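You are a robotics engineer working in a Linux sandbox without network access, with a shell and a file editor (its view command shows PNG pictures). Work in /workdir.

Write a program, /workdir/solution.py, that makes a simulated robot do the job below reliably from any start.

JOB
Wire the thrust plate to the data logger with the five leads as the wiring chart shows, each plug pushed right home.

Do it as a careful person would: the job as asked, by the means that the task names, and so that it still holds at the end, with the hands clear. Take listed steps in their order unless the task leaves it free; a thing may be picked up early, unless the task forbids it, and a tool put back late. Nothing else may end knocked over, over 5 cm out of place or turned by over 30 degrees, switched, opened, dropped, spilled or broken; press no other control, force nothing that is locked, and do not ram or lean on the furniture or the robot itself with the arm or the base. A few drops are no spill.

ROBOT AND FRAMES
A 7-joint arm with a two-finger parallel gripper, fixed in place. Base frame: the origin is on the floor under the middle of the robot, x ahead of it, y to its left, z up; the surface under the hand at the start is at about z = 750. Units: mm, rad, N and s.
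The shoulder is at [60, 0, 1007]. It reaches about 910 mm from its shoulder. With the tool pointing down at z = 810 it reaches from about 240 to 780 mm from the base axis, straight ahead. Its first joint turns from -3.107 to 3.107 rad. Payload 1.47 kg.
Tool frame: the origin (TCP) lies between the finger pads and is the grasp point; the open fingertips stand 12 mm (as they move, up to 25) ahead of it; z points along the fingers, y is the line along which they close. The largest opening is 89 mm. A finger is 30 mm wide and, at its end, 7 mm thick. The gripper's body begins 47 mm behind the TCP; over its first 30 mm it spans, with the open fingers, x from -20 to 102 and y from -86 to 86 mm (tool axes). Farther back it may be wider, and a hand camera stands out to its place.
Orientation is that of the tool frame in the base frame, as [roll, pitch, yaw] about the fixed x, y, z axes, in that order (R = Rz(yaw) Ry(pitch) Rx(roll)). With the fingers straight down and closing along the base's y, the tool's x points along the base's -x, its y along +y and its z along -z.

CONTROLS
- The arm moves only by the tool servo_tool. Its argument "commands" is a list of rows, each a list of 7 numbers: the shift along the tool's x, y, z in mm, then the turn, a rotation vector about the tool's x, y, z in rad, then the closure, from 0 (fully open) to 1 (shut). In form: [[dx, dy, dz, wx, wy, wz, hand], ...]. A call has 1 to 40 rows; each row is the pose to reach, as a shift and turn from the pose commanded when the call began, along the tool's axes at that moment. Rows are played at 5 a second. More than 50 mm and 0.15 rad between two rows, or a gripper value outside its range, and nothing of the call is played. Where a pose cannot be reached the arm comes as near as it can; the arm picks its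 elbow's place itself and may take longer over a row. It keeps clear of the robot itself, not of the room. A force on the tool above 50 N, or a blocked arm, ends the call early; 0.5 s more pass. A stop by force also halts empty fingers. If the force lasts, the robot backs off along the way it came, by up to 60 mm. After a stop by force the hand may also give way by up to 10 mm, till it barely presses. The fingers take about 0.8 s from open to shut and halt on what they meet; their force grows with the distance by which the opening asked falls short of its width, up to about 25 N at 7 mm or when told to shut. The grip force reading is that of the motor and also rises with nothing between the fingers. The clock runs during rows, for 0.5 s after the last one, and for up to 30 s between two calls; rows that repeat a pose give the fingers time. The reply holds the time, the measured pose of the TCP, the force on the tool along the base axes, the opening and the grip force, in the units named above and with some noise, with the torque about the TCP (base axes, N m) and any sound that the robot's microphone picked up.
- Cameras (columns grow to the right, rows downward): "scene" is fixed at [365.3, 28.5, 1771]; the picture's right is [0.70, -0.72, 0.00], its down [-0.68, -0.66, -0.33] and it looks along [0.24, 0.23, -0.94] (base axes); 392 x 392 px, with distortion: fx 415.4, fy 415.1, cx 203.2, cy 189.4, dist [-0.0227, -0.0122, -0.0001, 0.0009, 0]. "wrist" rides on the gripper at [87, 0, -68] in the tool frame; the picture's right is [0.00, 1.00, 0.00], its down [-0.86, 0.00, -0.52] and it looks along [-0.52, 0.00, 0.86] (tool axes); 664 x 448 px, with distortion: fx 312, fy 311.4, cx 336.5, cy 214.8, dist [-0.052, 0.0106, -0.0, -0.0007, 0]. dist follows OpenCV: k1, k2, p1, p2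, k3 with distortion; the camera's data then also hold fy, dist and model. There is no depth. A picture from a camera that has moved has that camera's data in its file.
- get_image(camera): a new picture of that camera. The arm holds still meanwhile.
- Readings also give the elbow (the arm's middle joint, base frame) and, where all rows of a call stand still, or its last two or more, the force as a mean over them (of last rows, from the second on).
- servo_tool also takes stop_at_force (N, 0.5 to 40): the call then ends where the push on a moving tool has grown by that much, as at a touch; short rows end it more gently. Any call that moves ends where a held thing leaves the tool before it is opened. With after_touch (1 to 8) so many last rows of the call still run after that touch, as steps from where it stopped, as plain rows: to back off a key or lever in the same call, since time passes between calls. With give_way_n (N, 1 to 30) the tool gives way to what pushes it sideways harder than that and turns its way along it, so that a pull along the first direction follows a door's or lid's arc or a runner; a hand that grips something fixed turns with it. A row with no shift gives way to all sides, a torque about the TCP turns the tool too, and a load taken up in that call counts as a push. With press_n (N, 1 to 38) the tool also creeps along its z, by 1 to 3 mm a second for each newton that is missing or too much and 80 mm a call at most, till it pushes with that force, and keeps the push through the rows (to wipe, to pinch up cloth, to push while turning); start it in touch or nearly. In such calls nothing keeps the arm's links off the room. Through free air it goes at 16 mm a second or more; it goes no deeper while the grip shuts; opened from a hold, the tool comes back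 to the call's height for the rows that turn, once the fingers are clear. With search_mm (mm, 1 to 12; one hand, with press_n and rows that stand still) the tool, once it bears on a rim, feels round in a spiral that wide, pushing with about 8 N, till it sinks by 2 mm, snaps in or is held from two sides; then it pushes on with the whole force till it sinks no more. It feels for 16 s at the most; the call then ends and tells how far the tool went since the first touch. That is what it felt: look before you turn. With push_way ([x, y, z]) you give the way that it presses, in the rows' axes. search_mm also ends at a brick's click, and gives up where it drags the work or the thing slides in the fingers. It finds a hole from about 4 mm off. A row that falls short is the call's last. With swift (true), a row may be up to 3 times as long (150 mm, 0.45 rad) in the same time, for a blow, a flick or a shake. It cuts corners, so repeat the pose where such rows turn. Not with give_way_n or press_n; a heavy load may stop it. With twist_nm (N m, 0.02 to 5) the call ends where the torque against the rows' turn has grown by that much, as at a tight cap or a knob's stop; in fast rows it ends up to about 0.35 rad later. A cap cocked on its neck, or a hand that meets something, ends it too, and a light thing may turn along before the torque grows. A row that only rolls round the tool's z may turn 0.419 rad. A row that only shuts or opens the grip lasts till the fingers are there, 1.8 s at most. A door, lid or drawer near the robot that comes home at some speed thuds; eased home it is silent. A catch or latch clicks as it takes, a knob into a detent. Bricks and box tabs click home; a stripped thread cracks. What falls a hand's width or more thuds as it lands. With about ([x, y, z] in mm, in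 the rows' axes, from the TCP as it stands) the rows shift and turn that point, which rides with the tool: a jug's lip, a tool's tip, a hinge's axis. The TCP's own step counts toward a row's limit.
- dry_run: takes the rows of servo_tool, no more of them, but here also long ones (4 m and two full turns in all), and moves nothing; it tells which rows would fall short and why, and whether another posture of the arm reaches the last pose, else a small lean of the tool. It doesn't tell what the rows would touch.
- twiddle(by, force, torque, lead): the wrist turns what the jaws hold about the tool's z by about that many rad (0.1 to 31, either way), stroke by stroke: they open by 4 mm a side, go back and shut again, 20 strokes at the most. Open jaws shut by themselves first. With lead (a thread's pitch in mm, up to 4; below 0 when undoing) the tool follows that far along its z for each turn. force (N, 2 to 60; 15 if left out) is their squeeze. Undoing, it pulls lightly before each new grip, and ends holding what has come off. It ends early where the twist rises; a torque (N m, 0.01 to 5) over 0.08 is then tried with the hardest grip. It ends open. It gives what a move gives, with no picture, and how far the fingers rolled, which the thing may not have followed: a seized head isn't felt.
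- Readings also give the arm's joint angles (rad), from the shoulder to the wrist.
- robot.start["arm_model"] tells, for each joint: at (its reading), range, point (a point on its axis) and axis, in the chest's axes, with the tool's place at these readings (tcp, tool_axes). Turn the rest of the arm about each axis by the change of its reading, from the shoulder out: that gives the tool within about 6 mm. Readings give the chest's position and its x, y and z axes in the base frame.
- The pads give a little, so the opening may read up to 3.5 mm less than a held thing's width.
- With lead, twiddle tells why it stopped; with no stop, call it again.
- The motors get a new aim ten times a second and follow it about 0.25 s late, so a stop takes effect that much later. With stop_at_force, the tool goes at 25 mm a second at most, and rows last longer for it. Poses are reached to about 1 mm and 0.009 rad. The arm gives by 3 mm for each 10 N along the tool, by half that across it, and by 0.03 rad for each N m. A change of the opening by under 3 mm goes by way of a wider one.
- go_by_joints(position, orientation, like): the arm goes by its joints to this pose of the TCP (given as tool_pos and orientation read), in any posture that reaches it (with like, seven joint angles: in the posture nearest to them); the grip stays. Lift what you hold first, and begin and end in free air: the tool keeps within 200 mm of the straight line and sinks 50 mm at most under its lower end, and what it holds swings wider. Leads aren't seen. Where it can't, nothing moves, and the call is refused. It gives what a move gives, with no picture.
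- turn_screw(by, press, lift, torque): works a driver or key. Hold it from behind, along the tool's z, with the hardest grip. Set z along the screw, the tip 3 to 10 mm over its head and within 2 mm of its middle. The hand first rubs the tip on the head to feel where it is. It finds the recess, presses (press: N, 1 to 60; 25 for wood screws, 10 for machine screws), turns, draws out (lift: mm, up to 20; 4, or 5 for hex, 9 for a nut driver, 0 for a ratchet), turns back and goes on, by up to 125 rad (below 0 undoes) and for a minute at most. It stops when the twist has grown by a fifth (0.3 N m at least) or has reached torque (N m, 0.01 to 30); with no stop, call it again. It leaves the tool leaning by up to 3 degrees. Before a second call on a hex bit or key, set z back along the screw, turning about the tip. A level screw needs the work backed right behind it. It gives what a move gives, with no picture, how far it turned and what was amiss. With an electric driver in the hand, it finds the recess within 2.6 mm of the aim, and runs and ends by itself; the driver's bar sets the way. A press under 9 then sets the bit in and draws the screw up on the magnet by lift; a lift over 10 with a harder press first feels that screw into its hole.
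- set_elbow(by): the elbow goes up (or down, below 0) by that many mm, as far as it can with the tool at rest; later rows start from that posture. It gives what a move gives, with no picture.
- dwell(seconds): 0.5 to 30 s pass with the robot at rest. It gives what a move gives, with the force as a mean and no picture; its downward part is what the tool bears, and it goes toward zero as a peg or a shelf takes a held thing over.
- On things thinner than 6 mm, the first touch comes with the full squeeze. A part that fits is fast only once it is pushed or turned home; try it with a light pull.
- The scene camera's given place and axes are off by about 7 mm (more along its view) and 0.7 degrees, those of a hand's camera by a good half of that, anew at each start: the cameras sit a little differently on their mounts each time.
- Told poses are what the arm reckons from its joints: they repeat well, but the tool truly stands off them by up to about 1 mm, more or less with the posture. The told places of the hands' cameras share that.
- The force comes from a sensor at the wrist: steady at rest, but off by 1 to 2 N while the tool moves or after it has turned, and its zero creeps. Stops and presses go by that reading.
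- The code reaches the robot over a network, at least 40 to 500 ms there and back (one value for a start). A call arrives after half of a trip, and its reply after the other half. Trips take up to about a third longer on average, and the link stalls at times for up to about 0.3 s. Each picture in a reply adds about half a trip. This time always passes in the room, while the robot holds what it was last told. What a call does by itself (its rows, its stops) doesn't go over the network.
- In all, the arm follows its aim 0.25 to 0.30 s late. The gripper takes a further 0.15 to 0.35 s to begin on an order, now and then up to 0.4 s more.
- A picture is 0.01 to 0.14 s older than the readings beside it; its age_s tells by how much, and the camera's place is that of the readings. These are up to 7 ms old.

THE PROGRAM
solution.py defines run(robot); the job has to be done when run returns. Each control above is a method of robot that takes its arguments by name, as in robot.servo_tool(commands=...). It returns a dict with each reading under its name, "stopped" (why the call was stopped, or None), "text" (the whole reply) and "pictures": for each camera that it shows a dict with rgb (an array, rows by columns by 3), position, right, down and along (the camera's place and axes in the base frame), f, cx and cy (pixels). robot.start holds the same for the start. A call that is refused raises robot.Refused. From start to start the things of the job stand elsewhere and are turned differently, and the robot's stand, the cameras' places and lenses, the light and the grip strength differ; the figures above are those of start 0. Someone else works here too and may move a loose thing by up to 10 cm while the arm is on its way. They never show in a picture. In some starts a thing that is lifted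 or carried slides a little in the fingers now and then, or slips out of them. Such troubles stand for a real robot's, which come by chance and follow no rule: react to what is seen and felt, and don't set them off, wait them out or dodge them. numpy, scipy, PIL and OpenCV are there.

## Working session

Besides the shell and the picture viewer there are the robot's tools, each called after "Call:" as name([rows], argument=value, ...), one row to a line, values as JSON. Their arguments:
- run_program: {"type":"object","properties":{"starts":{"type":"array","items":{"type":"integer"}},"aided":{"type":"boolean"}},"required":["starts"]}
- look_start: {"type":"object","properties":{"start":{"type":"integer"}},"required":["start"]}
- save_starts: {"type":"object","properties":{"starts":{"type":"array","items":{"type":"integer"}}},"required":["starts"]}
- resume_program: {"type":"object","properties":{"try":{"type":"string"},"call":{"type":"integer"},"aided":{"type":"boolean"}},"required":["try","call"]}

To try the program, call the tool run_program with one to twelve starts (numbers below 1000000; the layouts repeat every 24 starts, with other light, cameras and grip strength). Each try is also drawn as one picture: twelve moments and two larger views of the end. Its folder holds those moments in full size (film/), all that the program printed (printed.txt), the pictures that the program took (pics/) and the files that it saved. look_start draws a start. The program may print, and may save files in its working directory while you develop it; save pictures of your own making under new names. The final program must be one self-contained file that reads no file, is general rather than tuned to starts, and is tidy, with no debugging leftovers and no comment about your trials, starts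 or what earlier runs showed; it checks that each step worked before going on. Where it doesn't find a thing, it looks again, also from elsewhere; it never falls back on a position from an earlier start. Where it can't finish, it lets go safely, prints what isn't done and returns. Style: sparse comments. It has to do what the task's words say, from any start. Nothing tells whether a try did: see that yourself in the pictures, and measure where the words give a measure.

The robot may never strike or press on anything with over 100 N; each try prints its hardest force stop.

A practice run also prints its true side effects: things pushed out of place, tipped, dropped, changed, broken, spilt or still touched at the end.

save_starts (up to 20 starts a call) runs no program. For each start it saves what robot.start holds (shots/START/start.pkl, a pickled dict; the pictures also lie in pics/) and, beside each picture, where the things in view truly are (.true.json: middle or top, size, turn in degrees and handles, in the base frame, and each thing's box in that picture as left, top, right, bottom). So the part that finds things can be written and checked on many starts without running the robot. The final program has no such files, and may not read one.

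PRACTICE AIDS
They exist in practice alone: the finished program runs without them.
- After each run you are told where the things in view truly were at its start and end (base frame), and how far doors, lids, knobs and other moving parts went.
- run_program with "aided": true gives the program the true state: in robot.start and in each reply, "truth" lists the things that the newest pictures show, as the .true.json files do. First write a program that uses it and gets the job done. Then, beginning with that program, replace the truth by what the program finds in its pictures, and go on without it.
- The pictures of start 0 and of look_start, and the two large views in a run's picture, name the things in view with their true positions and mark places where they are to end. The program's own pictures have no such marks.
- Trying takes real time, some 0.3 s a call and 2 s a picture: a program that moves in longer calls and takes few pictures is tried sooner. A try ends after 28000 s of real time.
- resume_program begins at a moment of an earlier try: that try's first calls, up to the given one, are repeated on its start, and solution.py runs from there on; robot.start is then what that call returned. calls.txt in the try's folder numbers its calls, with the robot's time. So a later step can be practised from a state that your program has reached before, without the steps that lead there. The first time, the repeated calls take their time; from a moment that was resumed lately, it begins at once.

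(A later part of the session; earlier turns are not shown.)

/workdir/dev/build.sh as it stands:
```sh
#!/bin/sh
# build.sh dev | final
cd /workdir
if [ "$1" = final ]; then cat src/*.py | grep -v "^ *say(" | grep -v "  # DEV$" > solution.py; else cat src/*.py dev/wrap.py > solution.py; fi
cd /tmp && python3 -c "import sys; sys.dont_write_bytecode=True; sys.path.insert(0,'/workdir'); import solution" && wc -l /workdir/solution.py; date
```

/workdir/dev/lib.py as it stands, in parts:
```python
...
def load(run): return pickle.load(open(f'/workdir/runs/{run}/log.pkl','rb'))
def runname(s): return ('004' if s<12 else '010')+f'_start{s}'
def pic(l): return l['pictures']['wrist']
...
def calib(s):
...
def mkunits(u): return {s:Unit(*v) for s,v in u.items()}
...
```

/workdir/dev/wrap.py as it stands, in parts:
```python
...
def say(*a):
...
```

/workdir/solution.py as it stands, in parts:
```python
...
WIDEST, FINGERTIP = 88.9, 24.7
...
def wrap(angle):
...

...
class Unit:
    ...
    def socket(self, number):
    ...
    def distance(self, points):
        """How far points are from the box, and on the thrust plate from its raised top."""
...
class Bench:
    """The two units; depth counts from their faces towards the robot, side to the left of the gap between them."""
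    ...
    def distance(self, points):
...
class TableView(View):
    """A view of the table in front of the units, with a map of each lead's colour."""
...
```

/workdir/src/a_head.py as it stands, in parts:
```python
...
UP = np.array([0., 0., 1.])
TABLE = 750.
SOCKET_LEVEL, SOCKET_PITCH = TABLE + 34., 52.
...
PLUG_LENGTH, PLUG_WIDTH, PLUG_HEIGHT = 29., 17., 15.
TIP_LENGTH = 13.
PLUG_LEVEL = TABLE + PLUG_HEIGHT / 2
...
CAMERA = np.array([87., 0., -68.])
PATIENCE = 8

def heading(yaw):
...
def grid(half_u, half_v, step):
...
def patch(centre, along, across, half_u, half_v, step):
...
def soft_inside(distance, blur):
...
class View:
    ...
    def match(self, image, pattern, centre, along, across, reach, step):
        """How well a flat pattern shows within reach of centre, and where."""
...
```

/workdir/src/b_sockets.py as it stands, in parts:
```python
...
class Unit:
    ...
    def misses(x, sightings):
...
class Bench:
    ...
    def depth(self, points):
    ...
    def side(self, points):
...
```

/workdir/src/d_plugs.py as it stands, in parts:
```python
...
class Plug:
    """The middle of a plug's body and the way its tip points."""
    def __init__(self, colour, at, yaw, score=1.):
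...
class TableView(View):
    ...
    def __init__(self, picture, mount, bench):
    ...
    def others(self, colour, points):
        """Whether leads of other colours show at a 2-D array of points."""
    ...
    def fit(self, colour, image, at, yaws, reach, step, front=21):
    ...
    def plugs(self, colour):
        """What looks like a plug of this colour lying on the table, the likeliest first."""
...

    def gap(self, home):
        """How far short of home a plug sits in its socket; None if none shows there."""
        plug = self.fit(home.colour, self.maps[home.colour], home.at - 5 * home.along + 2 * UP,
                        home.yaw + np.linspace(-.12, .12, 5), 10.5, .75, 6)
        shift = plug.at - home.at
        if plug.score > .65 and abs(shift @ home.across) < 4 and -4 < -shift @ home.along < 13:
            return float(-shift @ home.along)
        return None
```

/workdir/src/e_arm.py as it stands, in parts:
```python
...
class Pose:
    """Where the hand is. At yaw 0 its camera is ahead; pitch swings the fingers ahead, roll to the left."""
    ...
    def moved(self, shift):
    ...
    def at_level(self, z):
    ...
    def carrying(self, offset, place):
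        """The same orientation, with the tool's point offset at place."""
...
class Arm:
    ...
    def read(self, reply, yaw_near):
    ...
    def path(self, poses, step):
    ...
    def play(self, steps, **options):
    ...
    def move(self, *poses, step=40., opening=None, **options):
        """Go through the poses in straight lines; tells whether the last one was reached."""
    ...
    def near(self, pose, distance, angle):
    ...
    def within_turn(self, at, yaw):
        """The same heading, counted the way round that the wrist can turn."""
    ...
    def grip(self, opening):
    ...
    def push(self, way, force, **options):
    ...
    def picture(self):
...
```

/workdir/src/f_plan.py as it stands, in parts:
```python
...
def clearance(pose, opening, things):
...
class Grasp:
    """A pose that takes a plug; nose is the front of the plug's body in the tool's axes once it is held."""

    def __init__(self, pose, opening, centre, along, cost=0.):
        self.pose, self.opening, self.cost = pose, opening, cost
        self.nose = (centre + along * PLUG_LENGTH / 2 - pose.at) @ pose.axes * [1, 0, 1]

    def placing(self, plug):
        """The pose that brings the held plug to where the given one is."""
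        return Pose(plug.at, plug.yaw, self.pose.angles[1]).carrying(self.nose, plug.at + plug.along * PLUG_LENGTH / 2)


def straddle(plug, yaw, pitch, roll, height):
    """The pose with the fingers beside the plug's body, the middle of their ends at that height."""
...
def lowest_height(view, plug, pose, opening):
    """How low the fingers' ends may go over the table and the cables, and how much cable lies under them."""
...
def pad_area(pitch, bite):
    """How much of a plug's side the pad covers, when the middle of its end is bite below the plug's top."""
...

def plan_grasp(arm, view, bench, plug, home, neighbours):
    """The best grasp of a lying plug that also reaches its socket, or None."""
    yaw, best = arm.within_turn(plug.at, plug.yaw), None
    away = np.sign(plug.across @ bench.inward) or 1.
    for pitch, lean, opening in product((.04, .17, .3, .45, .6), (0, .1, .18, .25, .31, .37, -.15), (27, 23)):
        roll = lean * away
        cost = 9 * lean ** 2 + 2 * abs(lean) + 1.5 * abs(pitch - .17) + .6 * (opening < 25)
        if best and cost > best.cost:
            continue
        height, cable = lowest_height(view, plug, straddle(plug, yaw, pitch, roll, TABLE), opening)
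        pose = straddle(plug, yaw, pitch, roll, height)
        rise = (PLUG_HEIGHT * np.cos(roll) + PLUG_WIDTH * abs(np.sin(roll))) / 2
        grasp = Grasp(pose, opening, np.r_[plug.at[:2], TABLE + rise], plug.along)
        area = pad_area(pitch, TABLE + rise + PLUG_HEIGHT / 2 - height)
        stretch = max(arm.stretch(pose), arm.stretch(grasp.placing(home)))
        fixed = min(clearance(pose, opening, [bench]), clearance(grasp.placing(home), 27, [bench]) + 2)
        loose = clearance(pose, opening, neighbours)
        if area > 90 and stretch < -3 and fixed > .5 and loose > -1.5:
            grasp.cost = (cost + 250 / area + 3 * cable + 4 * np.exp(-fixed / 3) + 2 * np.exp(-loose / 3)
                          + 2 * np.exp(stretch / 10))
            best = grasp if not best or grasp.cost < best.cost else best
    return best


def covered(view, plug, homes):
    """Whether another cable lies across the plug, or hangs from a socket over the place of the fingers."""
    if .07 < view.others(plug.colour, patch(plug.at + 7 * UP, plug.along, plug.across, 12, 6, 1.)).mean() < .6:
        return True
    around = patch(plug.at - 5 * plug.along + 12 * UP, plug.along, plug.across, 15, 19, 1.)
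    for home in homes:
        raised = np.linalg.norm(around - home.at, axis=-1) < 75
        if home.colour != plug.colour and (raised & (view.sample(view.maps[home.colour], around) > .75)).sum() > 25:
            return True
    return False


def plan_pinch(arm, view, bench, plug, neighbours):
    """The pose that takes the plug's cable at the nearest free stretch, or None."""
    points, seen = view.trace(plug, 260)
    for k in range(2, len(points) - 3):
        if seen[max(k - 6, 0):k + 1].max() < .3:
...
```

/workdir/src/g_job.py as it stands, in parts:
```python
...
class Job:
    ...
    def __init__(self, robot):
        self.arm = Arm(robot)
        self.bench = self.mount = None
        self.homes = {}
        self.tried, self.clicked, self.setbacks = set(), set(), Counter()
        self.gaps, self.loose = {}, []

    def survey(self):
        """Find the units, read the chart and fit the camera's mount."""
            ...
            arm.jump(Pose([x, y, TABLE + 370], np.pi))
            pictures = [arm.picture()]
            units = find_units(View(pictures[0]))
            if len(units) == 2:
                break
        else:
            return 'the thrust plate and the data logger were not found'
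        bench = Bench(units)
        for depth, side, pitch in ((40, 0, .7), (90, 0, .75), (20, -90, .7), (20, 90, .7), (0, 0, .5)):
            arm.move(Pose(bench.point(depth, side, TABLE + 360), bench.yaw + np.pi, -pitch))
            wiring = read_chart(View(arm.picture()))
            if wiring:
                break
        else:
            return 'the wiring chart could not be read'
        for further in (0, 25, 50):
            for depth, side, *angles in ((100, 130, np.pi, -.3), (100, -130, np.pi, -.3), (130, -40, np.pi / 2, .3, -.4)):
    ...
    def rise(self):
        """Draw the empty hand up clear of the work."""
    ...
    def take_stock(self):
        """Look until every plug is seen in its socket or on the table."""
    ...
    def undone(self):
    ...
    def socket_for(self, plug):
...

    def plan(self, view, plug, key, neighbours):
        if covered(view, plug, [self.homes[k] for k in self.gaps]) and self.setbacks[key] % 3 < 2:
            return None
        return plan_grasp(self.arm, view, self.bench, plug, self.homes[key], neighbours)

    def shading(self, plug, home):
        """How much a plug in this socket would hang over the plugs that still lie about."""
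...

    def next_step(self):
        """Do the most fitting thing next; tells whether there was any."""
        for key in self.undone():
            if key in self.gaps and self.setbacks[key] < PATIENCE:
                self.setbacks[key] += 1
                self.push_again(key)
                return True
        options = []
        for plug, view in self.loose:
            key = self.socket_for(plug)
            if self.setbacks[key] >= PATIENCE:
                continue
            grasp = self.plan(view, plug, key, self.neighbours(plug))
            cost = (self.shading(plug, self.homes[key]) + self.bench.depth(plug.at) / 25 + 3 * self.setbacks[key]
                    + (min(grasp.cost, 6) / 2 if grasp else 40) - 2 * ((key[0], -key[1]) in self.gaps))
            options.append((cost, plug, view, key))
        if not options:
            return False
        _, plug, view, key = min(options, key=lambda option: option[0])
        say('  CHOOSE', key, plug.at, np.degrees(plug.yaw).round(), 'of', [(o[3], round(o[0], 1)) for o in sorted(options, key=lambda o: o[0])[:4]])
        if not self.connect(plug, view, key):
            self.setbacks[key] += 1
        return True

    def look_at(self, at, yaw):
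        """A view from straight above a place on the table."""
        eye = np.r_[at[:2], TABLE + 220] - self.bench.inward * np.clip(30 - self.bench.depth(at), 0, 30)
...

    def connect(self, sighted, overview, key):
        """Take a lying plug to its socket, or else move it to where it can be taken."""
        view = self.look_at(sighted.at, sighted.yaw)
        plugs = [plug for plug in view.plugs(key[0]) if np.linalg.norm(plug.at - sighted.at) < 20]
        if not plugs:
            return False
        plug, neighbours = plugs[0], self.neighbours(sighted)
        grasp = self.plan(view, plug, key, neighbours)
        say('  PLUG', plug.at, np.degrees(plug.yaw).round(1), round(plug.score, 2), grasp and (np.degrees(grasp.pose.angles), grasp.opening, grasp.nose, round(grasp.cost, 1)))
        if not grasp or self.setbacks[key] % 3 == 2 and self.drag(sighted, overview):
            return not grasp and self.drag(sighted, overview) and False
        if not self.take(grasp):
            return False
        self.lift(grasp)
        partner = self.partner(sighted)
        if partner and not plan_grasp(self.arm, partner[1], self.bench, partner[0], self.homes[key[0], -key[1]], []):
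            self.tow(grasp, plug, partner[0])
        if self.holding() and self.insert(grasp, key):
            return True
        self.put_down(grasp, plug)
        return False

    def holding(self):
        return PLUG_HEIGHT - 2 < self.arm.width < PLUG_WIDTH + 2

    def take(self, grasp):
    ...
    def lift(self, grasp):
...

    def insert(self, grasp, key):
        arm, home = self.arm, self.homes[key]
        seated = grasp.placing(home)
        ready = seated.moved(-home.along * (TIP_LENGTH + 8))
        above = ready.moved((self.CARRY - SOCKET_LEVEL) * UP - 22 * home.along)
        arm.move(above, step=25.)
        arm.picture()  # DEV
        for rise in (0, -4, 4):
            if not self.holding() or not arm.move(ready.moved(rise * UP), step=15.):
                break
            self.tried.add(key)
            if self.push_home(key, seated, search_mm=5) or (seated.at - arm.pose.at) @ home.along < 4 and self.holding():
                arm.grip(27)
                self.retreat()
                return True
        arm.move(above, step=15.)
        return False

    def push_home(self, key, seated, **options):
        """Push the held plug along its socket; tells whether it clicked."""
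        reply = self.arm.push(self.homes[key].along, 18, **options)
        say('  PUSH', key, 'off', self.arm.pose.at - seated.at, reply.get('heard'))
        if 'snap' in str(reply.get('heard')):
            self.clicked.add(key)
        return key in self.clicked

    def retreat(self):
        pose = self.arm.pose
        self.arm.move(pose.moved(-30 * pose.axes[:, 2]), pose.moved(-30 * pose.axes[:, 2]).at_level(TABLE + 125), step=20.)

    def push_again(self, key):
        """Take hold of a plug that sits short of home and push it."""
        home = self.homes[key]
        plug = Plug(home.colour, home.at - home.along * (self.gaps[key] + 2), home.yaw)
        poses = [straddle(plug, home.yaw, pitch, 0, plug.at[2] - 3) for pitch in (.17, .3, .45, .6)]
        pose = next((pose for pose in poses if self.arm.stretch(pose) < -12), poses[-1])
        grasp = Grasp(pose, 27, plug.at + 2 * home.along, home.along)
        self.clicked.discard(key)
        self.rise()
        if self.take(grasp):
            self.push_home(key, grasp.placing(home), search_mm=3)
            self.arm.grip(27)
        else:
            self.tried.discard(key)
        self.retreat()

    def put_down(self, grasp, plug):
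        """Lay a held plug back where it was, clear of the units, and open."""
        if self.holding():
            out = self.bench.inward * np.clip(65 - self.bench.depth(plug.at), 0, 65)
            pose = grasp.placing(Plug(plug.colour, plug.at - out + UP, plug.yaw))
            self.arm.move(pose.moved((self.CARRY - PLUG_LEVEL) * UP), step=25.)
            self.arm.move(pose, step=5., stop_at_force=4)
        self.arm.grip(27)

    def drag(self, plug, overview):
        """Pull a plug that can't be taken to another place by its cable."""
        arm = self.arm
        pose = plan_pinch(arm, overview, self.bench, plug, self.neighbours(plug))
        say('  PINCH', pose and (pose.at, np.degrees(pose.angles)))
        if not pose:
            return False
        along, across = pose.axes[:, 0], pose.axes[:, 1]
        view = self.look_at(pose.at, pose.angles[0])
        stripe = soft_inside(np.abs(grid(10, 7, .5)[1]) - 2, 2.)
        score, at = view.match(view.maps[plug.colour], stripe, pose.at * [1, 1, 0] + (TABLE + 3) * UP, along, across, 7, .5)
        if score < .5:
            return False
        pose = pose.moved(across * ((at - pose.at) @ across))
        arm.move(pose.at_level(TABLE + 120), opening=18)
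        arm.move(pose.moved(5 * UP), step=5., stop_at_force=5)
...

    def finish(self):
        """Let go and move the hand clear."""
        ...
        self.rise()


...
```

View /workdir/view/out.png

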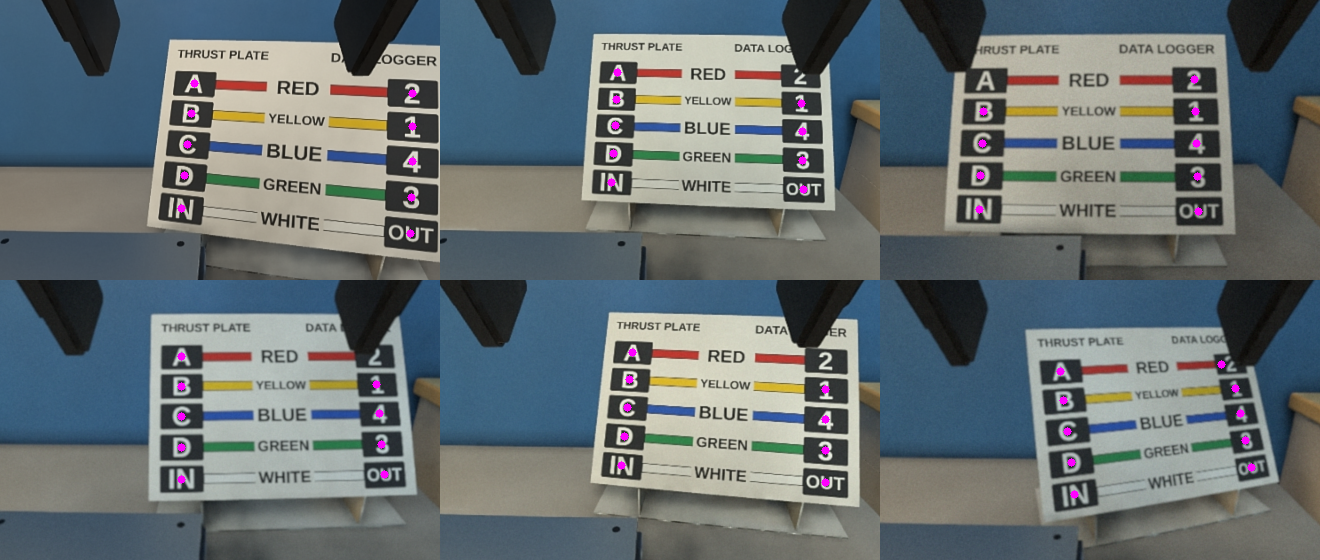

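```bash
cd /workdir && python3 - <<'EOF'
s=open('/workdir/src/d_plugs.py').read()
a=s.index('    def gap(')
s=s[:a]+'''    def gap(self, home):
        """How far short of home a plug sits in its socket; None if none shows there."""
        plug = self.fit(home.colour, self.maps[home.colour], home.at - 5 * home.along,
                        home.yaw + np.linspace(-.12, .12, 5), 10.5, .75, 19)
        shift = home.at - plug.at
        if plug.score > .65 and abs(shift @ home.across) < 6 and -4.5 < shift @ home.along < 13:
            return float(shift @ home.along)
        return None
'''
open('/workdir/src/d_plugs.py','w').write(s)

s=open('/workdir/src/f_plan.py').read()
s=s.replace('''        self.pose, self.opening, self.cost = pose, opening, cost
        self.nose = (centre + along * PLUG_LENGTH / 2 - pose.at) @ pose.axes * [1, 0, 1]
''','''        self.pose, self.opening, self.cost = pose, opening, cost
        self.upright = pose.angles[2] == 0
        self.nose = (centre + along * PLUG_LENGTH / 2 - pose.at) @ pose.axes * [1, 0, 1]
''')
s=s.replace("return Pose(plug.at, plug.yaw, self.pose.angles[1]).carrying(self.nose, plug.at + plug.along * PLUG_LENGTH / 2)",
"return Pose(plug.at, plug.yaw, *self.pose.angles[1:]).carrying(self.nose, plug.at + plug.along * PLUG_LENGTH / 2)")
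s=s.replace('''def __init__(self, pose, opening, centre, along, cost=0.):
        self.pose, self.opening, self.cost = pose, opening, cost''','''def __init__(self, pose, opening, plug):
        self.pose, self.opening, self.cost = pose, opening, 0.''').replace("(centre + along * PLUG_LENGTH / 2 - pose.at)","(plug.at + plug.along * PLUG_LENGTH / 2 - pose.at)")
a=s.index('def plan_grasp'); b=s.index('def covered')
s=s[:a]+'''def plan_grasp(arm, view, bench, plug, home, neighbours):
    """The best grasp of a lying plug, or None. An upright one reaches the socket; a leaning one holds the plug askew."""
    yaw, best = arm.within_turn(plug.at, plug.yaw), None
    away = np.sign(plug.across @ bench.inward) or 1.
    for lean, pitch, opening in product((0, .1, .18, .25, .31, .36), (.17, .04, .3, .45, .6), (27, 23)):
        cost = 3 * (lean > 0) + 9 * lean ** 2 + 1.5 * abs(pitch - .17) + .6 * (opening < 25)
        if best and cost > best.cost:
            continue
        height, cable = lowest_height(view, plug, straddle(plug, yaw, pitch, lean * away, TABLE), opening)
        grasp = Grasp(straddle(plug, yaw, pitch, lean * away, height), opening, plug)
        poses = [grasp.pose] + [grasp.placing(home)] * int(grasp.upright)
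        area = pad_area(pitch, TABLE + PLUG_HEIGHT - height - np.sin(lean) * PLUG_WIDTH / 2)
        stretch = max(arm.stretch(pose) for pose in poses)
        fixed = min(clearance(pose, opening, [bench]) for pose in poses)
        loose = clearance(grasp.pose, opening, neighbours)
        if area > 100 and stretch < -3 and fixed > .5 and loose > -1.5:
            grasp.cost = (cost + 250 / area + 3 * cable + 4 * np.exp(-fixed / 3) + 2 * np.exp(-loose / 3)
                          + 2 * np.exp(stretch / 10))
            best = grasp if not best or grasp.cost < best.cost else best
    return best


def crowding(arm, view, bench, plug, neighbours):
    """How awkward a place would be for a lying plug."""
    pose = straddle(plug, plug.yaw, .25, 0, TABLE + 4)
    cables = view.others(plug.colour, patch(plug.at - 5 * UP, plug.along, plug.across, 26, 20, 2.))
    outside = max(bench.depth(plug.at) - 185, abs(bench.side(plug.at)) - 320, arm.stretch(pose) + 15, 0)
    return (12 * cables.mean() + 20 * cables[6:-6].mean() + outside / 4
            + 10 * np.exp(-max(clearance(pose, 27, [bench, *neighbours]), -5) / 6))


def free_place(arm, view, bench, plug, grasp, neighbours):
    """A place nearby to lay a held plug, with no pull on its lead."""
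    def cost(place):
        pose = grasp.placing(place)
        return (crowding(arm, view, bench, place, neighbours) + np.linalg.norm(place.at - plug.at) / 40
                + 10 * np.exp(-clearance(pose, 27, [bench, *neighbours]) / 3) + max(arm.stretch(pose) + 5, 0))

    return min((Plug(plug.colour, plug.at - back * plug.along + aside * plug.across, plug.yaw)
                for aside in range(-100, 101, 10) for back in abs(aside) / 4 + np.array([0, 15, 30, 50])), key=cost)


'''+s[b:]
s+='''

def plan_pull(arm, view, bench, plug, pinch, neighbours):
    """Where to draw a pinched cable so that its plug, trailing behind, ends in a free place."""
    span = (plug.at - pinch.at) * [1, 1, 0]

    def cost(goal):
        trail = (plug.at - goal.at) * [1, 1, 0]
        yaw = np.arctan2(trail[1], trail[0])
        drawn = np.linalg.norm(trail) - np.linalg.norm(span)
        place = Plug(plug.colour, plug.at - drawn * heading(yaw), yaw)
        outside = max(bench.depth(goal.at) - 215, arm.stretch(goal) + 8, 5 - clearance(goal, 18, [bench, *neighbours]), 45 - drawn, 0)
        return crowding(arm, view, bench, place, neighbours) + np.linalg.norm(goal.at - pinch.at) / 40 + outside

    away = np.arctan2(-span[1], -span[0])
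    return min((pinch.moved(length * heading(away + turn)) for length in (50, 70, 90, 110)
                for turn in np.linspace(-1.2, 1.2, 13)), key=cost)
'''
open('/workdir/src/f_plan.py','w').write(s)

s=open('/workdir/src/g_job.py').read()
s=s.replace('''        self.bench = self.mount = None
        self.homes = {}
        self.tried, self.clicked, self.setbacks = set(), set(), Counter()
''','''        self.bench = self.mount = None
        self.wiring, self.homes = {}, {}
        self.tried, self.fast = set(), set()
        self.attempts, self.misses = Counter(), Counter()
''')
s=s.replace("((40, 0, .7), (90, 0, .75), (20, -90, .7), (20, 90, .7), (0, 0, .5))","((40, 0, .88), (90, 0, 1.), (20, -90, .88), (20, 90, .88), (0, 0, .65))")
s=s.replace('self.clicked','self.fast')
s=s.replace("(4.5 if key in self.fast else 2.5)","(4 if key in self.fast else -np.inf)")
a=s.index('    def plan(self'); b=s.index('    def shading')
s=s[:a]+'''    def hidden(self, view, plug, key):
        return self.attempts[key] < 4 and covered(view, plug, [self.homes[k] for k in self.gaps])

'''+s[b:]
a=s.index('    def next_step'); b=s.index('    def look_at')
s=s[:a]+'''    def next_step(self):
        """Do the most fitting thing next; tells whether there was any."""
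        for key in self.undone():
            if key in self.gaps and self.attempts[key] < PATIENCE:
                self.attempts[key] += 3
                self.push_again(key)
                return True
        options = []
        for plug, view in self.loose:
            key = self.socket_for(plug)
            if self.attempts[key] >= PATIENCE:
                continue
            grasp = plan_grasp(self.arm, view, self.bench, plug, self.homes[key], self.neighbours(plug))
            cost = (self.shading(plug, self.homes[key]) + self.bench.depth(plug.at) / 25
                    + (min(grasp.cost, 6) / 2 if grasp and not self.hidden(view, plug, key) else 12)
                    + 3 * (abs(self.attempts[key] - 1) - 1) - 2 * ((key[0], -key[1]) in self.gaps))
            options.append((cost, plug, view, key))
        if not options:
            return False
        _, plug, view, key = min(options, key=lambda option: option[0])
        say('  CHOOSE', key, plug.at, np.degrees(plug.yaw).round(), 'of', [(o[3], round(o[0], 1)) for o in sorted(options, key=lambda o: o[0])[:4]])
        self.connect(plug, view, key)
        self.attempts[key] += 1
        return True

'''+s[b:]
a=s.index('    def connect'); b=s.index('    def holding')
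s=s[:a]+'''    def connect(self, sighted, overview, key):
        """Take a lying plug to its socket, or else move it to where it can be taken."""
        view = self.look_at(sighted.at, sighted.yaw)
        plug = next((plug for plug in view.plugs(key[0]) if np.linalg.norm(plug.at - sighted.at) < 20), None)
        if not plug:
            say('NOTE unseen')
            return
        neighbours = self.neighbours(sighted)
        grasp = plan_grasp(self.arm, view, self.bench, plug, self.homes[key], neighbours)
        say('  PLUG', plug.at, np.degrees(plug.yaw).round(1), round(plug.score, 2), grasp and (np.degrees(grasp.pose.angles), grasp.opening, grasp.nose, round(grasp.cost, 1)))
        if not grasp or self.hidden(view, plug, key) or self.misses[key] >= 2:
            self.misses[key] = 0
            if self.drag(plug, overview, neighbours) or not grasp:
                return
            self.rise()
        if not self.take(grasp):
            self.misses[key] += 1
            return
        self.lift(grasp)
        if not (grasp.upright and self.insert(grasp, key)):
            self.put_down(grasp, free_place(self.arm, overview, self.bench, plug, grasp, neighbours))

'''+s[b:]
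s=s.replace("PLUG_HEIGHT - 2 < self.arm.width < PLUG_WIDTH + 2","PLUG_HEIGHT - 2 < self.arm.width < PLUG_WIDTH + 3")
a=s.index('    def tow'); b=s.index('    def retreat')
s=s[:a]+'''    def insert(self, grasp, key):
        """Carry the held plug to its socket, push it home and let go; tells whether that worked."""
        arm, home = self.arm, self.homes[key]
        aim = (0, 0, 0, -3, 3)[self.attempts[key] % 5] * UP
        ready = grasp.placing(home).moved(aim - home.along * (TIP_LENGTH + 8))
        above = ready.moved((self.CARRY - SOCKET_LEVEL) * UP - 22 * home.along)
        if not self.holding():
            return False
        arm.move(above, step=25.)
        arm.picture()  # DEV
        if self.holding() and arm.move(ready, step=15.) and self.holding():
            self.tried.add(key)
            if self.push_home(key, grasp.placing(home)):
                arm.grip(27)
                self.retreat()
                return True
        arm.move(arm.pose.moved(-15 * home.along), above, step=10.)
        return False

    def push_home(self, key, seated):
        """Push the held plug into its socket; it is fast if it clicks or else withstands a light pull."""
        arm, way = self.arm, self.homes[key].along
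        reply = arm.push(way, 18, search_mm=5)
        say('  PUSH', key, 'off', self.arm.pose.at - seated.at, reply.get('heard'))
        if 'snap' in str(reply.get('heard')):
            self.fast.add(key)
        elif self.holding() and (seated.at - arm.pose.at) @ way < 7:
            arm.move(arm.pose.moved(-way), step=1.)
            if arm.play(arm.path([arm.pose.moved(-7 * way)], .7), stop_at_force=4)['stopped']:
                arm.push(way, 18)
                self.fast.add(key)
        return key in self.fast

'''+s[b:]
a=s.index('    def push_again'); b=s.index('    def finish')
s=s[:a]+'''    def push_again(self, key):
        """Take hold of a plug that may sit short of home and push it."""
        home = self.homes[key]
        plug = Plug(home.colour, home.at - home.along * max(self.gaps[key], 0), home.yaw)
        poses = [straddle(plug, home.yaw, pitch, 0, plug.at[2] - 3).moved(-2 * home.along) for pitch in (.17, .3, .45, .6)]
        grasp = Grasp(next((pose for pose in poses if self.arm.stretch(pose) < -12), poses[-1]), 27, plug)
        self.fast.discard(key)
        self.rise()
        if self.take(grasp):
            if not self.push_home(key, grasp.placing(home)):
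                place = Plug(home.colour, home.at - 110 * home.along + (PLUG_LEVEL - SOCKET_LEVEL) * UP, home.yaw)
                self.arm.move(self.arm.pose.moved(-25 * home.along), step=5.)
                self.put_down(grasp, place)
            self.arm.grip(27)
        else:
            self.tried.discard(key)
        self.retreat()

    def put_down(self, grasp, place):
        """Lay a held plug on the table and open."""
        if self.holding():
            pose = grasp.placing(place)
            pose.angles[0] = self.arm.within_turn(pose.at, place.yaw)
            self.arm.move(pose.moved((self.CARRY - PLUG_LEVEL) * UP), step=25.)
            self.arm.move(pose.moved(.5 * UP), step=5., stop_at_force=3)
        self.arm.grip(grasp.opening)

    def drag(self, plug, overview, neighbours):
        """Draw a plug that can't be taken to another place by its cable; tells whether the cable was caught."""
        arm = self.arm
        pose = plan_pinch(arm, overview, self.bench, plug, neighbours)
        say('  PINCH', pose and (pose.at, np.degrees(pose.angles)))
        if not pose:
            return False
        along, across = pose.axes[:, 0], pose.axes[:, 1]
        view = self.look_at(pose.at, pose.angles[0])
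        stripe = soft_inside(np.abs(grid(10, 7, .5)[1]) - 2, 2.)
        score, at = view.match(view.maps[plug.colour], stripe, pose.at * [1, 1, 0] + (TABLE + 3) * UP, along, across, 7, .5)
        say('  STRIPE', score, at)
        if score < .5:
            return False
        pose = pose.moved(across * ((at - pose.at) @ across))
        goal = plan_pull(arm, overview, self.bench, plug, pose, neighbours)
        arm.move(pose.at_level(TABLE + 120), opening=18)
        arm.move(pose.moved(5 * UP), step=5., stop_at_force=5)
        if not arm.near(pose.moved(5 * UP), 3, .06):
            return False
        arm.move(pose.moved(-3 * UP), step=1., stop_at_force=2.5)
        arm.move(arm.pose.moved(.6 * UP))
        arm.grip(0)
        caught = 1 < arm.width < 6.5
        say('NOTE cable w%.1f' % arm.width)
        if caught:
            arm.move(arm.pose.moved(8 * UP), goal.moved(8 * UP), goal.moved(4 * UP), step=5., stop_at_force=6)
        arm.grip(18)
        return caught

'''+s[b:]
open('/workdir/src/g_job.py','w').write(s)
s=open('/workdir/src/a_head.py').read()
s=s.replace('PATIENCE = 8','PATIENCE = 10')
open('/workdir/src/a_head.py','w').write(s)
EOF
cat dev/t9.py dev/t10.py dev/hand.py; dev/build.sh dev
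```

```text
from lib import *
import time
class FakeArm(Arm):
    def __init__(s): s.shoulder=np.array([60,0,1007.])
arm=FakeArm()
W=read_chart(None)
for s in range(24):
    log=load(runname(s)); m,U=calib(s); U=mkunits(U); B=Bench(U)
    t=time.time(); v=TableView(pic(log[5 if s<12 else 7]),m,B); L=[p for c in W for p in v.plugs(c)[:2]]; t1=time.time()-t
    out=[]
    for p in L:
        side=1 if B.side(p.at)>0 else -1; u=U[side]; home=Plug(p.colour,u.socket(W[p.colour][side])-u.inward*14.5,u.yaw)
        g=plan_grasp(arm,v,B,p,home,[o for o in L if o is not p]); cov=covered(v,p,[])
        if not g or cov or g.cost>2.6 : out.append('%s%+d d%d %s%s'%(p.colour[0],side,B.depth(p.at),'COV ' if cov else '',g and 'p%.2f r%.2f w%d h%.1f c%.1f'%(*g.pose.angles[1:],g.opening,(g.pose.at+g.pose.axes[:,2]*24.7)[2]-750,g.cost)))
    print(s,len(L),'%.1f %.1f'%(t1,time.time()-t-t1),' | '.join(out))
from lib import *
np.set_printoptions(precision=1)
R={}
for run in sys.argv[1:]:
    log,m,B,H=setup(run)
    for l in [l for l in log if 'overlook' in l['tag']][1::3][:6]:
        v=TableView(pic(l),m,B)
        for k,h in H.items():
            if not any(t['name']==k[0]+' plug' and np.linalg.norm(t['centre']-h.at)<4 for t in l['truth']): continue
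            row=[]
            for front in (6,17,19):
                p=v.fit(h.colour,v.maps[h.colour],h.at-5*h.along,h.yaw+np.linspace(-.12,.12,5),10.5,.75,front)
                row+=[-(p.at-h.at)@h.along,p.score*10]
            R.setdefault(k,[]).append(row+[(p.at-h.at)@h.across])
for k,r in sorted(R.items()): print(k,len(r),*np.percentile(r,[0,50,100],axis=0).T)
import sys,glob,pickle,numpy as np
from scipy.spatial.transform import Rotation
np.set_printoptions(precision=1,suppress=True,linewidth=200)
for d in sorted(sum([glob.glob(f'/workdir/runs/{a}*') for a in sys.argv[1:]],[])):
    log=pickle.load(open(d+'/log.pkl','rb')); prev=None; out=[]
    for i,l in enumerate(log):
        tag=l['tag'].split()[1]
        if tag not in ('lift','insert'): continue
        p=np.array(l['pose']['tool_pos']); R=Rotation.from_euler('xyz',l['pose']['orientation']).as_matrix()
        T=[t for t in l['truth'] if t['name'].endswith('plug')]
        if not T: continue
        t=min(T,key=lambda t:np.linalg.norm(t['centre']-p-R[:,2]*22)); q=(t['centre']-p)@R
        if tag=='insert' and prev is not None and (np.linalg.norm(q-prev[0])>2.2 or abs(t['tilt']-90)>3): out.append('%d %s %s->%s tilt %d->%d w%.1f'%(i,t['name'][0],prev[0],q,prev[1],t['tilt'],l['pose']['gripper_width']))
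        prev=(q,t['tilt'])
    print(d.split('/')[-1],' | '.join(out))
1056 /workdir/solution.py
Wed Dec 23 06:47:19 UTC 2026
```

```bash
cd /workdir/dev && sed -i "s/^W=read_chart(None)/W={'red': {1: 4, -1: 2}, 'yellow': {1: 3, -1: 1}, 'blue': {1: 2, -1: 4}, 'green': {1: 1, -1: 3}, 'white': {1: 0, -1: 0}}/" t9.py && python3 - <<'EOF'
s=open('t9.py').read()
s=s.replace("        if not g or cov or g.cost>2.6 :","""        N=[o for o in L if o is not p]; extra=''
        if g and not g.upright:
            t2=time.time(); f=free_place(arm,v,B,p,g,N); g2=plan_grasp(arm,v,B,f,home,N); extra=' ->%s c%s %.1fs'%((f.at-p.at)[:2].round(),g2 and round(g2.cost,1),time.time()-t2)
        if not g or cov:
            q=plan_pinch(arm,v,B,p,N); extra+=' pinch %s'%(q and ((q.at-p.at)[:2].round(),(plan_pull(arm,v,B,p,q,N).at-q.at)[:2].round()),)
        if not g or cov or g.cost>3.6 :""").replace("-750,g.cost)))","-750,g.cost))+extra)")
open('t9.py','w').write(s)
EOF
python3 t9.py | sed 's/array//g'
```

```text
0 10 4.0 1.5 r+1 d37 p0.04 r-0.25 w27 h7.6 c6.1 ->[-31.  -4.] c2.7 0.4s | w+1 d27 None pinch None | w-1 d44 p0.04 r0.18 w27 h8.4 c6.3 ->[-40.  25.] c1.8 0.3s
1 10 5.4 1.1 r+1 d51 p0.17 r-0.10 w27 h6.5 c4.8 ->[-10.  -1.] c3.1 0.3s | w-1 d38 p0.04 r0.25 w27 h7.6 c6.1 ->[-50.  13.] c2.3 0.3s
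2 10 3.3 1.4 r+1 d47 p0.17 r-0.10 w27 h9.0 c6.5 ->[-41.  -6.] c3.8 0.4s | b+1 d62 p0.45 r-0.00 w27 h8.7 c4.2 | w-1 d26 p0.04 r0.25 w23 h7.1 c8.1 ->[-43.  37.] c2.2 0.3s | w+1 d32 p0.04 r-0.18 w27 h8.8 c8.4 ->[-70. -15.] c2.4 0.2s
3 9 3.3 1.3 r+1 d34 p0.04 r-0.25 w27 h7.6 c6.4 ->[-50. -12.] c1.8 0.2s | r-1 d41 p0.04 r0.18 w27 h6.2 c5.7 ->[-40.   9.] c1.8 0.2s | y+1 d184 COV p0.04 r0.00 w27 h4.6 c2.3 pinch None | b+1 d148 None pinch (([  1., -50.]), ([ 41., -57.])) | w-1 d19 None pinch (([-38.,  64.]), ([-56.,  42.]))
4 9 3.4 1.3 r-1 d101 p0.04 r0.00 w23 h2.3 c5.2 | r+1 d-5 None pinch None | b-1 d41 p0.04 r0.18 w27 h6.2 c5.5 ->[-31.   5.] c1.6 0.2s | w-1 d31 p0.04 r0.18 w27 h8.7 c9.1 ->[-41.  39.] c2.8 0.2s
5 9 2.8 0.5 r+1 d64 p0.30 r-0.00 w27 h6.4 c3.7 | w+1 d42 p0.17 r-0.18 w23 h7.9 c6.2 ->[-95. -65.] c1.8 0.2s
6 10 3.6 1.1 w+1 d46 p0.04 r-0.18 w27 h6.2 c5.2 ->[-70. -18.] c1.9 0.3s | w-1 d27 p0.04 r0.25 w23 h7.1 c7.8 ->[-44.  36.] c2.2 0.2s
7 10 2.9 0.9 w-1 d49 p0.04 r0.10 w27 h6.9 c5.8 ->[-41.   7.] c2.0 0.2s | w+1 d27 p0.04 r-0.25 w23 h7.1 c8.1 ->[-68. -57.] c2.2 0.2s
8 10 3.2 1.2 r+1 d29 p0.04 r-0.25 w23 h7.1 c7.7 ->[-53. -22.] c3.0 0.2s | b-1 d156 p0.04 r0.00 w23 h2.3 c4.9 | g-1 d121 p0.17 r0.00 w27 h4.4 c4.0 | w-1 d43 p0.04 r0.18 w27 h6.2 c6.0 ->[-30.  57.] c1.7 0.3s | w+1 d12 None pinch None
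9 10 3.5 1.4 r-1 d25 p0.04 r0.25 w23 h7.1 c8.7 ->[-81.  17.] c1.7 0.3s | r+1 d28 p0.04 r-0.25 w27 h7.6 c7.8 ->[-40.  -9.] c2.2 0.4s
10 10 3.2 0.7 r-1 d34 p0.04 r0.25 w27 h7.6 c6.4 ->[-41.   8.] c1.8 0.3s | r+1 d57 p0.17 r-0.00 w23 h4.4 c4.2
11 10 2.7 1.3 y+1 d213 p0.17 r-0.00 w23 h4.4 c4.1 | b+1 d179 p0.04 r-0.00 w23 h2.3 c4.0 | w+1 d51 p0.04 r-0.10 w27 h6.4 c5.1 ->[-40. -10.] c2.2 0.3s | w-1 d34 p0.04 r0.25 w23 h7.1 c8.0 ->[-92.  15.] c1.8 0.4s
12 10 4.0 0.9 r+1 d32 p0.04 r-0.25 w27 h7.6 c6.8 ->[-31.  -4.] c3.1 0.2s | w-1 d41 p0.04 r0.18 w27 h6.2 c5.7 ->[-51.  62.] c2.5 0.2s
13 10 3.7 1.1 w-1 d47 p0.04 r0.18 w23 h5.8 c5.6 ->[-60.  15.] c2.5 0.2s | w+1 d37 p0.04 r-0.25 w23 h7.1 c6.5 ->[-51.  -9.] c1.8 0.3s
14 10 2.8 1.4 r+1 d37 p0.04 r-0.25 w27 h7.6 c7.1 ->[-79. -97.] c3.0 0.4s | r-1 d35 p0.04 r0.25 w27 h7.6 c6.2 ->[-41.   8.] c1.7 0.4s | g-1 d123 p0.30 r0.00 w27 h6.4 c4.2
15 10 3.5 0.9 r-1 d35 p0.04 r0.25 w27 h7.6 c6.3 ->[-51.   8.] c1.7 0.2s | b+1 d22 p0.04 r-0.00 w27 h2.3 c4.1 | w-1 d28 None pinch None | w+1 d28 None pinch None
16 10 3.2 1.0 r+1 d12 None pinch None | w-1 d34 p0.04 r0.25 w23 h7.1 c7.0 ->[-100.   23.] c2.4 0.2s | w+1 d10 None pinch None
17 10 2.7 1.0 w-1 d44 p0.04 r0.18 w27 h6.2 c5.4 ->[-50.  27.] c2.4 0.3s | w+1 d40 p0.04 r-0.18 w27 h6.2 c5.7 ->[-53. -60.] c2.1 0.3s
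18 10 3.0 1.8 r+1 d83 p0.17 r-0.10 w27 h6.5 c4.6 ->[0. 0.] c4.6 0.5s | w-1 d37 p0.04 r0.25 w27 h7.6 c6.2 ->[-71.  12.] c2.2 0.3s | w+1 d53 p0.04 r-0.10 w27 h7.1 c5.1 ->[-79. -51.] c2.0 0.3s
19 10 2.5 0.9 r+1 d66 p0.30 r-0.00 w27 h9.0 c3.8 | b+1 d77 p0.30 r-0.00 w27 h6.4 c3.7 | w-1 d47 p0.30 r0.00 w23 h9.0 c4.4 | w+1 d38 p0.04 r-0.18 w23 h8.0 c9.2 ->[-47. -48.] c1.8 0.3s
20 10 4.1 1.4 r-1 d55 p0.04 r0.10 w27 h4.5 c5.0 ->[-19.   7.] c2.1 0.4s | r+1 d64 p0.30 r-0.00 w27 h6.4 c3.6 | w+1 d32 p0.04 r-0.25 w23 h7.1 c6.9 ->[-50. -11.] c1.8 0.3s
21 10 2.9 0.6 r-1 d56 p0.04 r0.00 w23 h2.3 c4.1 | r+1 d42 p0.04 r-0.18 w27 h6.2 c5.5 ->[-20.  -4.] c2.0 0.2s
22 10 3.3 1.1 r+1 d56 p0.30 r-0.10 w27 h8.6 c5.6 ->[-31. -36.] c2.9 0.3s | w-1 d47 p0.04 r0.18 w27 h8.4 c6.0 ->[-50.  13.] c1.7 0.2s | w+1 d26 p0.04 r-0.25 w23 h7.1 c8.2 ->[-55. -58.] c1.7 0.2s
23 10 3.1 1.0 r-1 d53 p0.04 r0.10 w27 h4.5 c4.7 ->[-30.   7.] c1.7 0.2s | r+1 d28 p0.04 r-0.25 w23 h7.1 c7.7 ->[-53. -39.] c1.9 0.2s | b+1 d161 p0.04 r-0.00 w23 h2.3 c4.1 | w-1 d18 None pinch None
```

```bash
cd /workdir && cp -r src src_v1 && python3 - <<'EOF'
s=open('/workdir/src/f_plan.py').read()
s+='''

def plan_touch(arm, bench, plug, neighbours):
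    """The pose that sets the shut fingertips on a plug's top and on nothing else, or None."""
    best = np.inf, None
    for turn, pitch, aside in product(np.arange(-6, 6) * np.pi / 6, (0, .12, .25), (0, -5, 5, -10, 10, -14, 14)):
        cost = .4 * abs(turn) + 12 * pitch + abs(aside) / 4
        if cost > best[0] or abs(aside) > (5 if pitch else 5 + 10 * abs(np.sin(turn))):
            continue
        pose = Pose(plug.at, arm.within_turn(plug.at, plug.yaw + turn), pitch).carrying(
            [-15 * (pitch > 0), 0, FINGERTIP], plug.at + aside * plug.across + PLUG_HEIGHT / 2 * UP)
        fixed, loose = (clearance(pose.moved(-2 * UP), 0, things) for things in ([bench], neighbours))
        if fixed > 1 and loose > -.5 and arm.stretch(pose) < -5:
            best = min(best, (cost + 4 * np.exp(-fixed / 3) + 2 * np.exp(-loose / 2), pose), key=lambda item: item[0])
    return best[1]


def plan_slide(arm, view, bench, plug, touch, neighbours):
    """The shift that brings a plug to a free place without pushing others or pulling on its lead."""
    outline = patch(plug.at, plug.along, plug.across, 24, 8, 8.)

    def cost(shift):
        way = outline + np.linspace(.2, 1, 5)[:, None, None, None] * shift
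        blocked = max(-min(float(thing.distance(way).min()) for thing in (bench, *neighbours)), 0)
        return (crowding(arm, view, bench, Plug(plug.colour, plug.at + shift, plug.yaw), neighbours) + 2 * blocked
                + np.linalg.norm(shift) / 15 + max(arm.stretch(touch.moved(shift)) + 5, 0)
                + max(1 - clearance(touch.moved(shift), 0, [bench]), 0))

    return min((aside * plug.across - back * plug.along for aside in range(-80, 81, 10)
                for back in abs(aside) / 4 + np.array([0, 20, 40]) if np.hypot(aside, back) > 15), key=cost)
'''
open('/workdir/src/f_plan.py','w').write(s)
s=open('/workdir/src/g_job.py').read()
s=s.replace('''        if not grasp or self.hidden(view, plug, key) or self.misses[key] >= 2:
            self.misses[key] = 0
            if self.drag(plug, overview, neighbours) or not grasp:
''','''        if not grasp or not grasp.upright or self.hidden(view, plug, key) or self.misses[key] >= 2:
            self.misses[key] = 0
            if self.slide(plug, overview, neighbours) or not grasp:
''')
s=s.replace('''    def drag(self''','''    def slide(self, plug, overview, neighbours):
        """Move a plug that can't be taken to a free place with a fingertip on its top; tells whether it could."""
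        arm = self.arm
        touch = plan_touch(arm, self.bench, plug, neighbours)
        if not touch:
            say('NOTE notouch')
            return False
        shift = plan_slide(arm, overview, self.bench, plug, touch, neighbours)
        say('NOTE slide', np.degrees(touch.angles[:2] - [plug.yaw, 0]).round(), shift[:2].round(), 'd%d' % self.bench.depth(plug.at))
        arm.move(touch.at_level(TABLE + 130), opening=0)
        arm.move(touch.moved(2 * UP), step=5., stop_at_force=4)
        if not arm.near(touch.moved(2 * UP), 6, .06):
            return False
        arm.play([arm.pose] * 5 + arm.path([arm.pose.moved(shift)], 5.) + [arm.pose.moved(shift)], press_n=4, push_way=(-UP @ arm.pose.axes).tolist())
        arm.move(arm.pose.moved(15 * UP), step=10.)
        return True

    def drag(self''')
open('/workdir/src/g_job.py','w').write(s)
EOF
cat > dev/e5.py <<'EOF'


def _run(robot):
    job = Job(robot)
    say(job.survey(), job.wiring)
    job.take_stock()
    for n in range(5):
        bad = []
        for plug, view in job.loose:
            key = job.socket_for(plug)
            g = plan_grasp(job.arm, view, job.bench, plug, job.homes[key], job.neighbours(plug))
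            if not g or not g.upright or g.cost > 4.1: bad.append((job.attempts[key], job.bench.depth(plug.at), plug, view, key))
        if not bad: break
        _, _, sighted, overview, key = min(bad, key=lambda b: b[:2])
        job.attempts[key] += 1
        say('  CHOOSE', key, sighted.at)
        view = job.look_at(sighted.at, sighted.yaw)
        plug = next((plug for plug in view.plugs(key[0]) if np.linalg.norm(plug.at - sighted.at) < 20), None)
        if not plug:
            say('NOTE unseen'); continue
        job.slide(plug, overview, job.neighbours(sighted))
        job.take_stock()
        now = min([p for p, _ in job.loose if p.colour == plug.colour], key=lambda p: np.linalg.norm(p.at - plug.at))
        say('NOTE went', (now.at - plug.at)[:2].round(), round(np.degrees(wrap(now.yaw - plug.yaw))))
EOF
cat src/*.py dev/wrap.py dev/e5.py > solution.py; cd dev; cat > t13.py <<'EOF'
from lib import *
import time
class FakeArm(Arm):
    def __init__(s): s.shoulder=np.array([60,0,1007.])
arm=FakeArm()
W={'red': {1: 4, -1: 2}, 'yellow': {1: 3, -1: 1}, 'blue': {1: 2, -1: 4}, 'green': {1: 1, -1: 3}, 'white': {1: 0, -1: 0}}
for s in (3,8,15,16,18,23):
    log=load(runname(s)); m,U=calib(s); U=mkunits(U); B=Bench(U)
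    v=TableView(pic(log[5 if s<12 else 7]),m,B); L=[p for c in W for p in v.plugs(c)[:2]]
    out=[]
    for p in L:
        side=1 if B.side(p.at)>0 else -1; u=U[side]; home=Plug(p.colour,u.socket(W[p.colour][side])-u.inward*14.5,u.yaw); N=[o for o in L if o is not p]
        g=plan_grasp(arm,v,B,p,home,N)
        if not g or not g.upright:
            t=time.time(); q=plan_touch(arm,B,p,N); t1=time.time()-t
            out.append('%s%+d d%d %s %.1fs %.1fs'%(p.colour[0],side,B.depth(p.at),q and (np.degrees(q.angles[:2]).round(),plan_slide(arm,v,B,p,q,N)[:2].round()),t1,time.time()-t))
    print(s,' | '.join(out))
EOF
python3 t13.py | sed 's/array//g'
```

```text
3 r+1 d34 (([179.,   0.]), ([-40.,  -9.])) 0.0s 0.2s | r-1 d41 (([-149.,    0.]), ([-40.,   9.])) 0.0s 0.2s | b+1 d148 (([92.,  0.]), ([40., -8.])) 0.0s 0.2s | w-1 d19 (([-177.,    7.]), ([-50.,   3.])) 0.1s 0.2s
8 r+1 d29 (([24., 14.]), ([-41.,  -6.])) 0.2s 0.4s | w-1 d43 (([-90.,   0.]), ([-20.,  25.])) 0.0s 0.2s | w+1 d12 None 0.1s 0.1s
15 r-1 d35 (([-174.,    0.]), ([-41.,   6.])) 0.0s 0.3s | w-1 d28 (([-176.,    0.]), ([-51.,   9.])) 0.0s 0.2s | w+1 d28 (([175.,   0.]), ([-61.,  -9.])) 0.1s 0.2s
16 r+1 d12 None 0.1s 0.1s | w-1 d34 (([181.,   0.]), ([-0., 20.])) 0.0s 0.2s | w+1 d10 (([181.,   7.]), ([-80., -21.])) 0.1s 0.2s
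18 r+1 d83 (([90., 14.]), ([-20.,  -5.])) 0.2s 0.4s | w-1 d37 (([184.,   0.]), ([-30.,   5.])) 0.0s 0.2s | w+1 d53 (([91.,  0.]), ([-39., -51.])) 0.0s 0.2s
23 r-1 d53 (([-89.,   0.]), ([-20.,   4.])) 0.0s 0.2s | r+1 d28 (([176.,   0.]), ([-41.,  -7.])) 0.1s 0.2s | w-1 d18 (([-177.,    7.]), ([-60.,  -0.])) 0.1s 0.3s
```

```bash
cd /workdir && python3 - <<'EOF'
s=open('/workdir/src/f_plan.py').read()
a=s.index('    for turn, pitch, aside in product'); b=s.index('        fixed, loose = (clearance(pose.moved(-2')
s=s[:a]+'''    leans = ((0, 0), (.12, 0), (.25, 0), (0, .12), (0, -.12), (0, .25), (0, -.25))
    for (pitch, roll), turn, aside in product(leans, np.arange(-6, 6) * np.pi / 6, (0, -5, 5, -10, 10, -14, 14)):
        cost = .4 * abs(turn) + 12 * pitch + 8 * abs(roll) + abs(aside) / 4
        if cost > best[0] or abs(aside) > (5 if pitch else 5 + 10 * abs(np.sin(turn))):
            continue
        pose = Pose(plug.at, arm.within_turn(plug.at, plug.yaw + turn), pitch, roll).carrying(
            [-15 * np.sign(pitch), 7 * np.sign(roll), FINGERTIP], plug.at + aside * plug.across + PLUG_HEIGHT / 2 * UP)
'''+s[b:]
open('/workdir/src/f_plan.py','w').write(s)
EOF
cd dev; python3 - <<'EOF'
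from lib import *
p=Pose([0,0,0],0,0,.25); print(p.axes@[0,7,24.7],p.axes@[0,-7,24.7])
EOF
python3 t13.py | sed 's/array//g'; cd ..;  cat src/*.py dev/wrap.py dev/e5.py > solution.py
```

```text
[  0.   -0.7 -25.7] [  0.   12.9 -22.2]
3 r+1 d34 (([179.,   0.]), ([-40.,  -9.])) 0.0s 0.2s | r-1 d41 (([-149.,    0.]), ([-40.,   9.])) 0.0s 0.1s | b+1 d148 (([92.,  0.]), ([40., -8.])) 0.0s 0.2s | w-1 d19 (([-177.,    7.]), ([-50.,   3.])) 0.1s 0.3s
8 r+1 d29 (([174.,   0.]), ([-41.,  -6.])) 0.2s 0.4s | w-1 d43 (([-90.,   0.]), ([-20.,  25.])) 0.0s 0.1s | w+1 d12 (([167.,   0.]), ([-62.,  -1.])) 0.2s 0.4s
15 r-1 d35 (([-174.,    0.]), ([-41.,   6.])) 0.0s 0.3s | w-1 d28 (([-176.,    0.]), ([-51.,   9.])) 0.0s 0.2s | w+1 d28 (([175.,   0.]), ([-61.,  -9.])) 0.0s 0.2s
16 r+1 d12 None 0.4s 0.4s | w-1 d34 (([181.,   0.]), ([-0., 20.])) 0.0s 0.2s | w+1 d10 (([181.,   7.]), ([-80., -21.])) 0.1s 0.3s
18 r+1 d83 (([90.,  0.]), ([-20.,  -5.])) 0.2s 0.4s | w-1 d37 (([184.,   0.]), ([-30.,   5.])) 0.0s 0.1s | w+1 d53 (([91.,  0.]), ([-39., -51.])) 0.0s 0.2s
23 r-1 d53 (([-89.,   0.]), ([-20.,   4.])) 0.0s 0.2s | r+1 d28 (([176.,   0.]), ([-41.,  -7.])) 0.0s 0.3s | w-1 d18 (([-177.,    7.]), ([-60.,  -0.])) 0.2s 0.4s
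```

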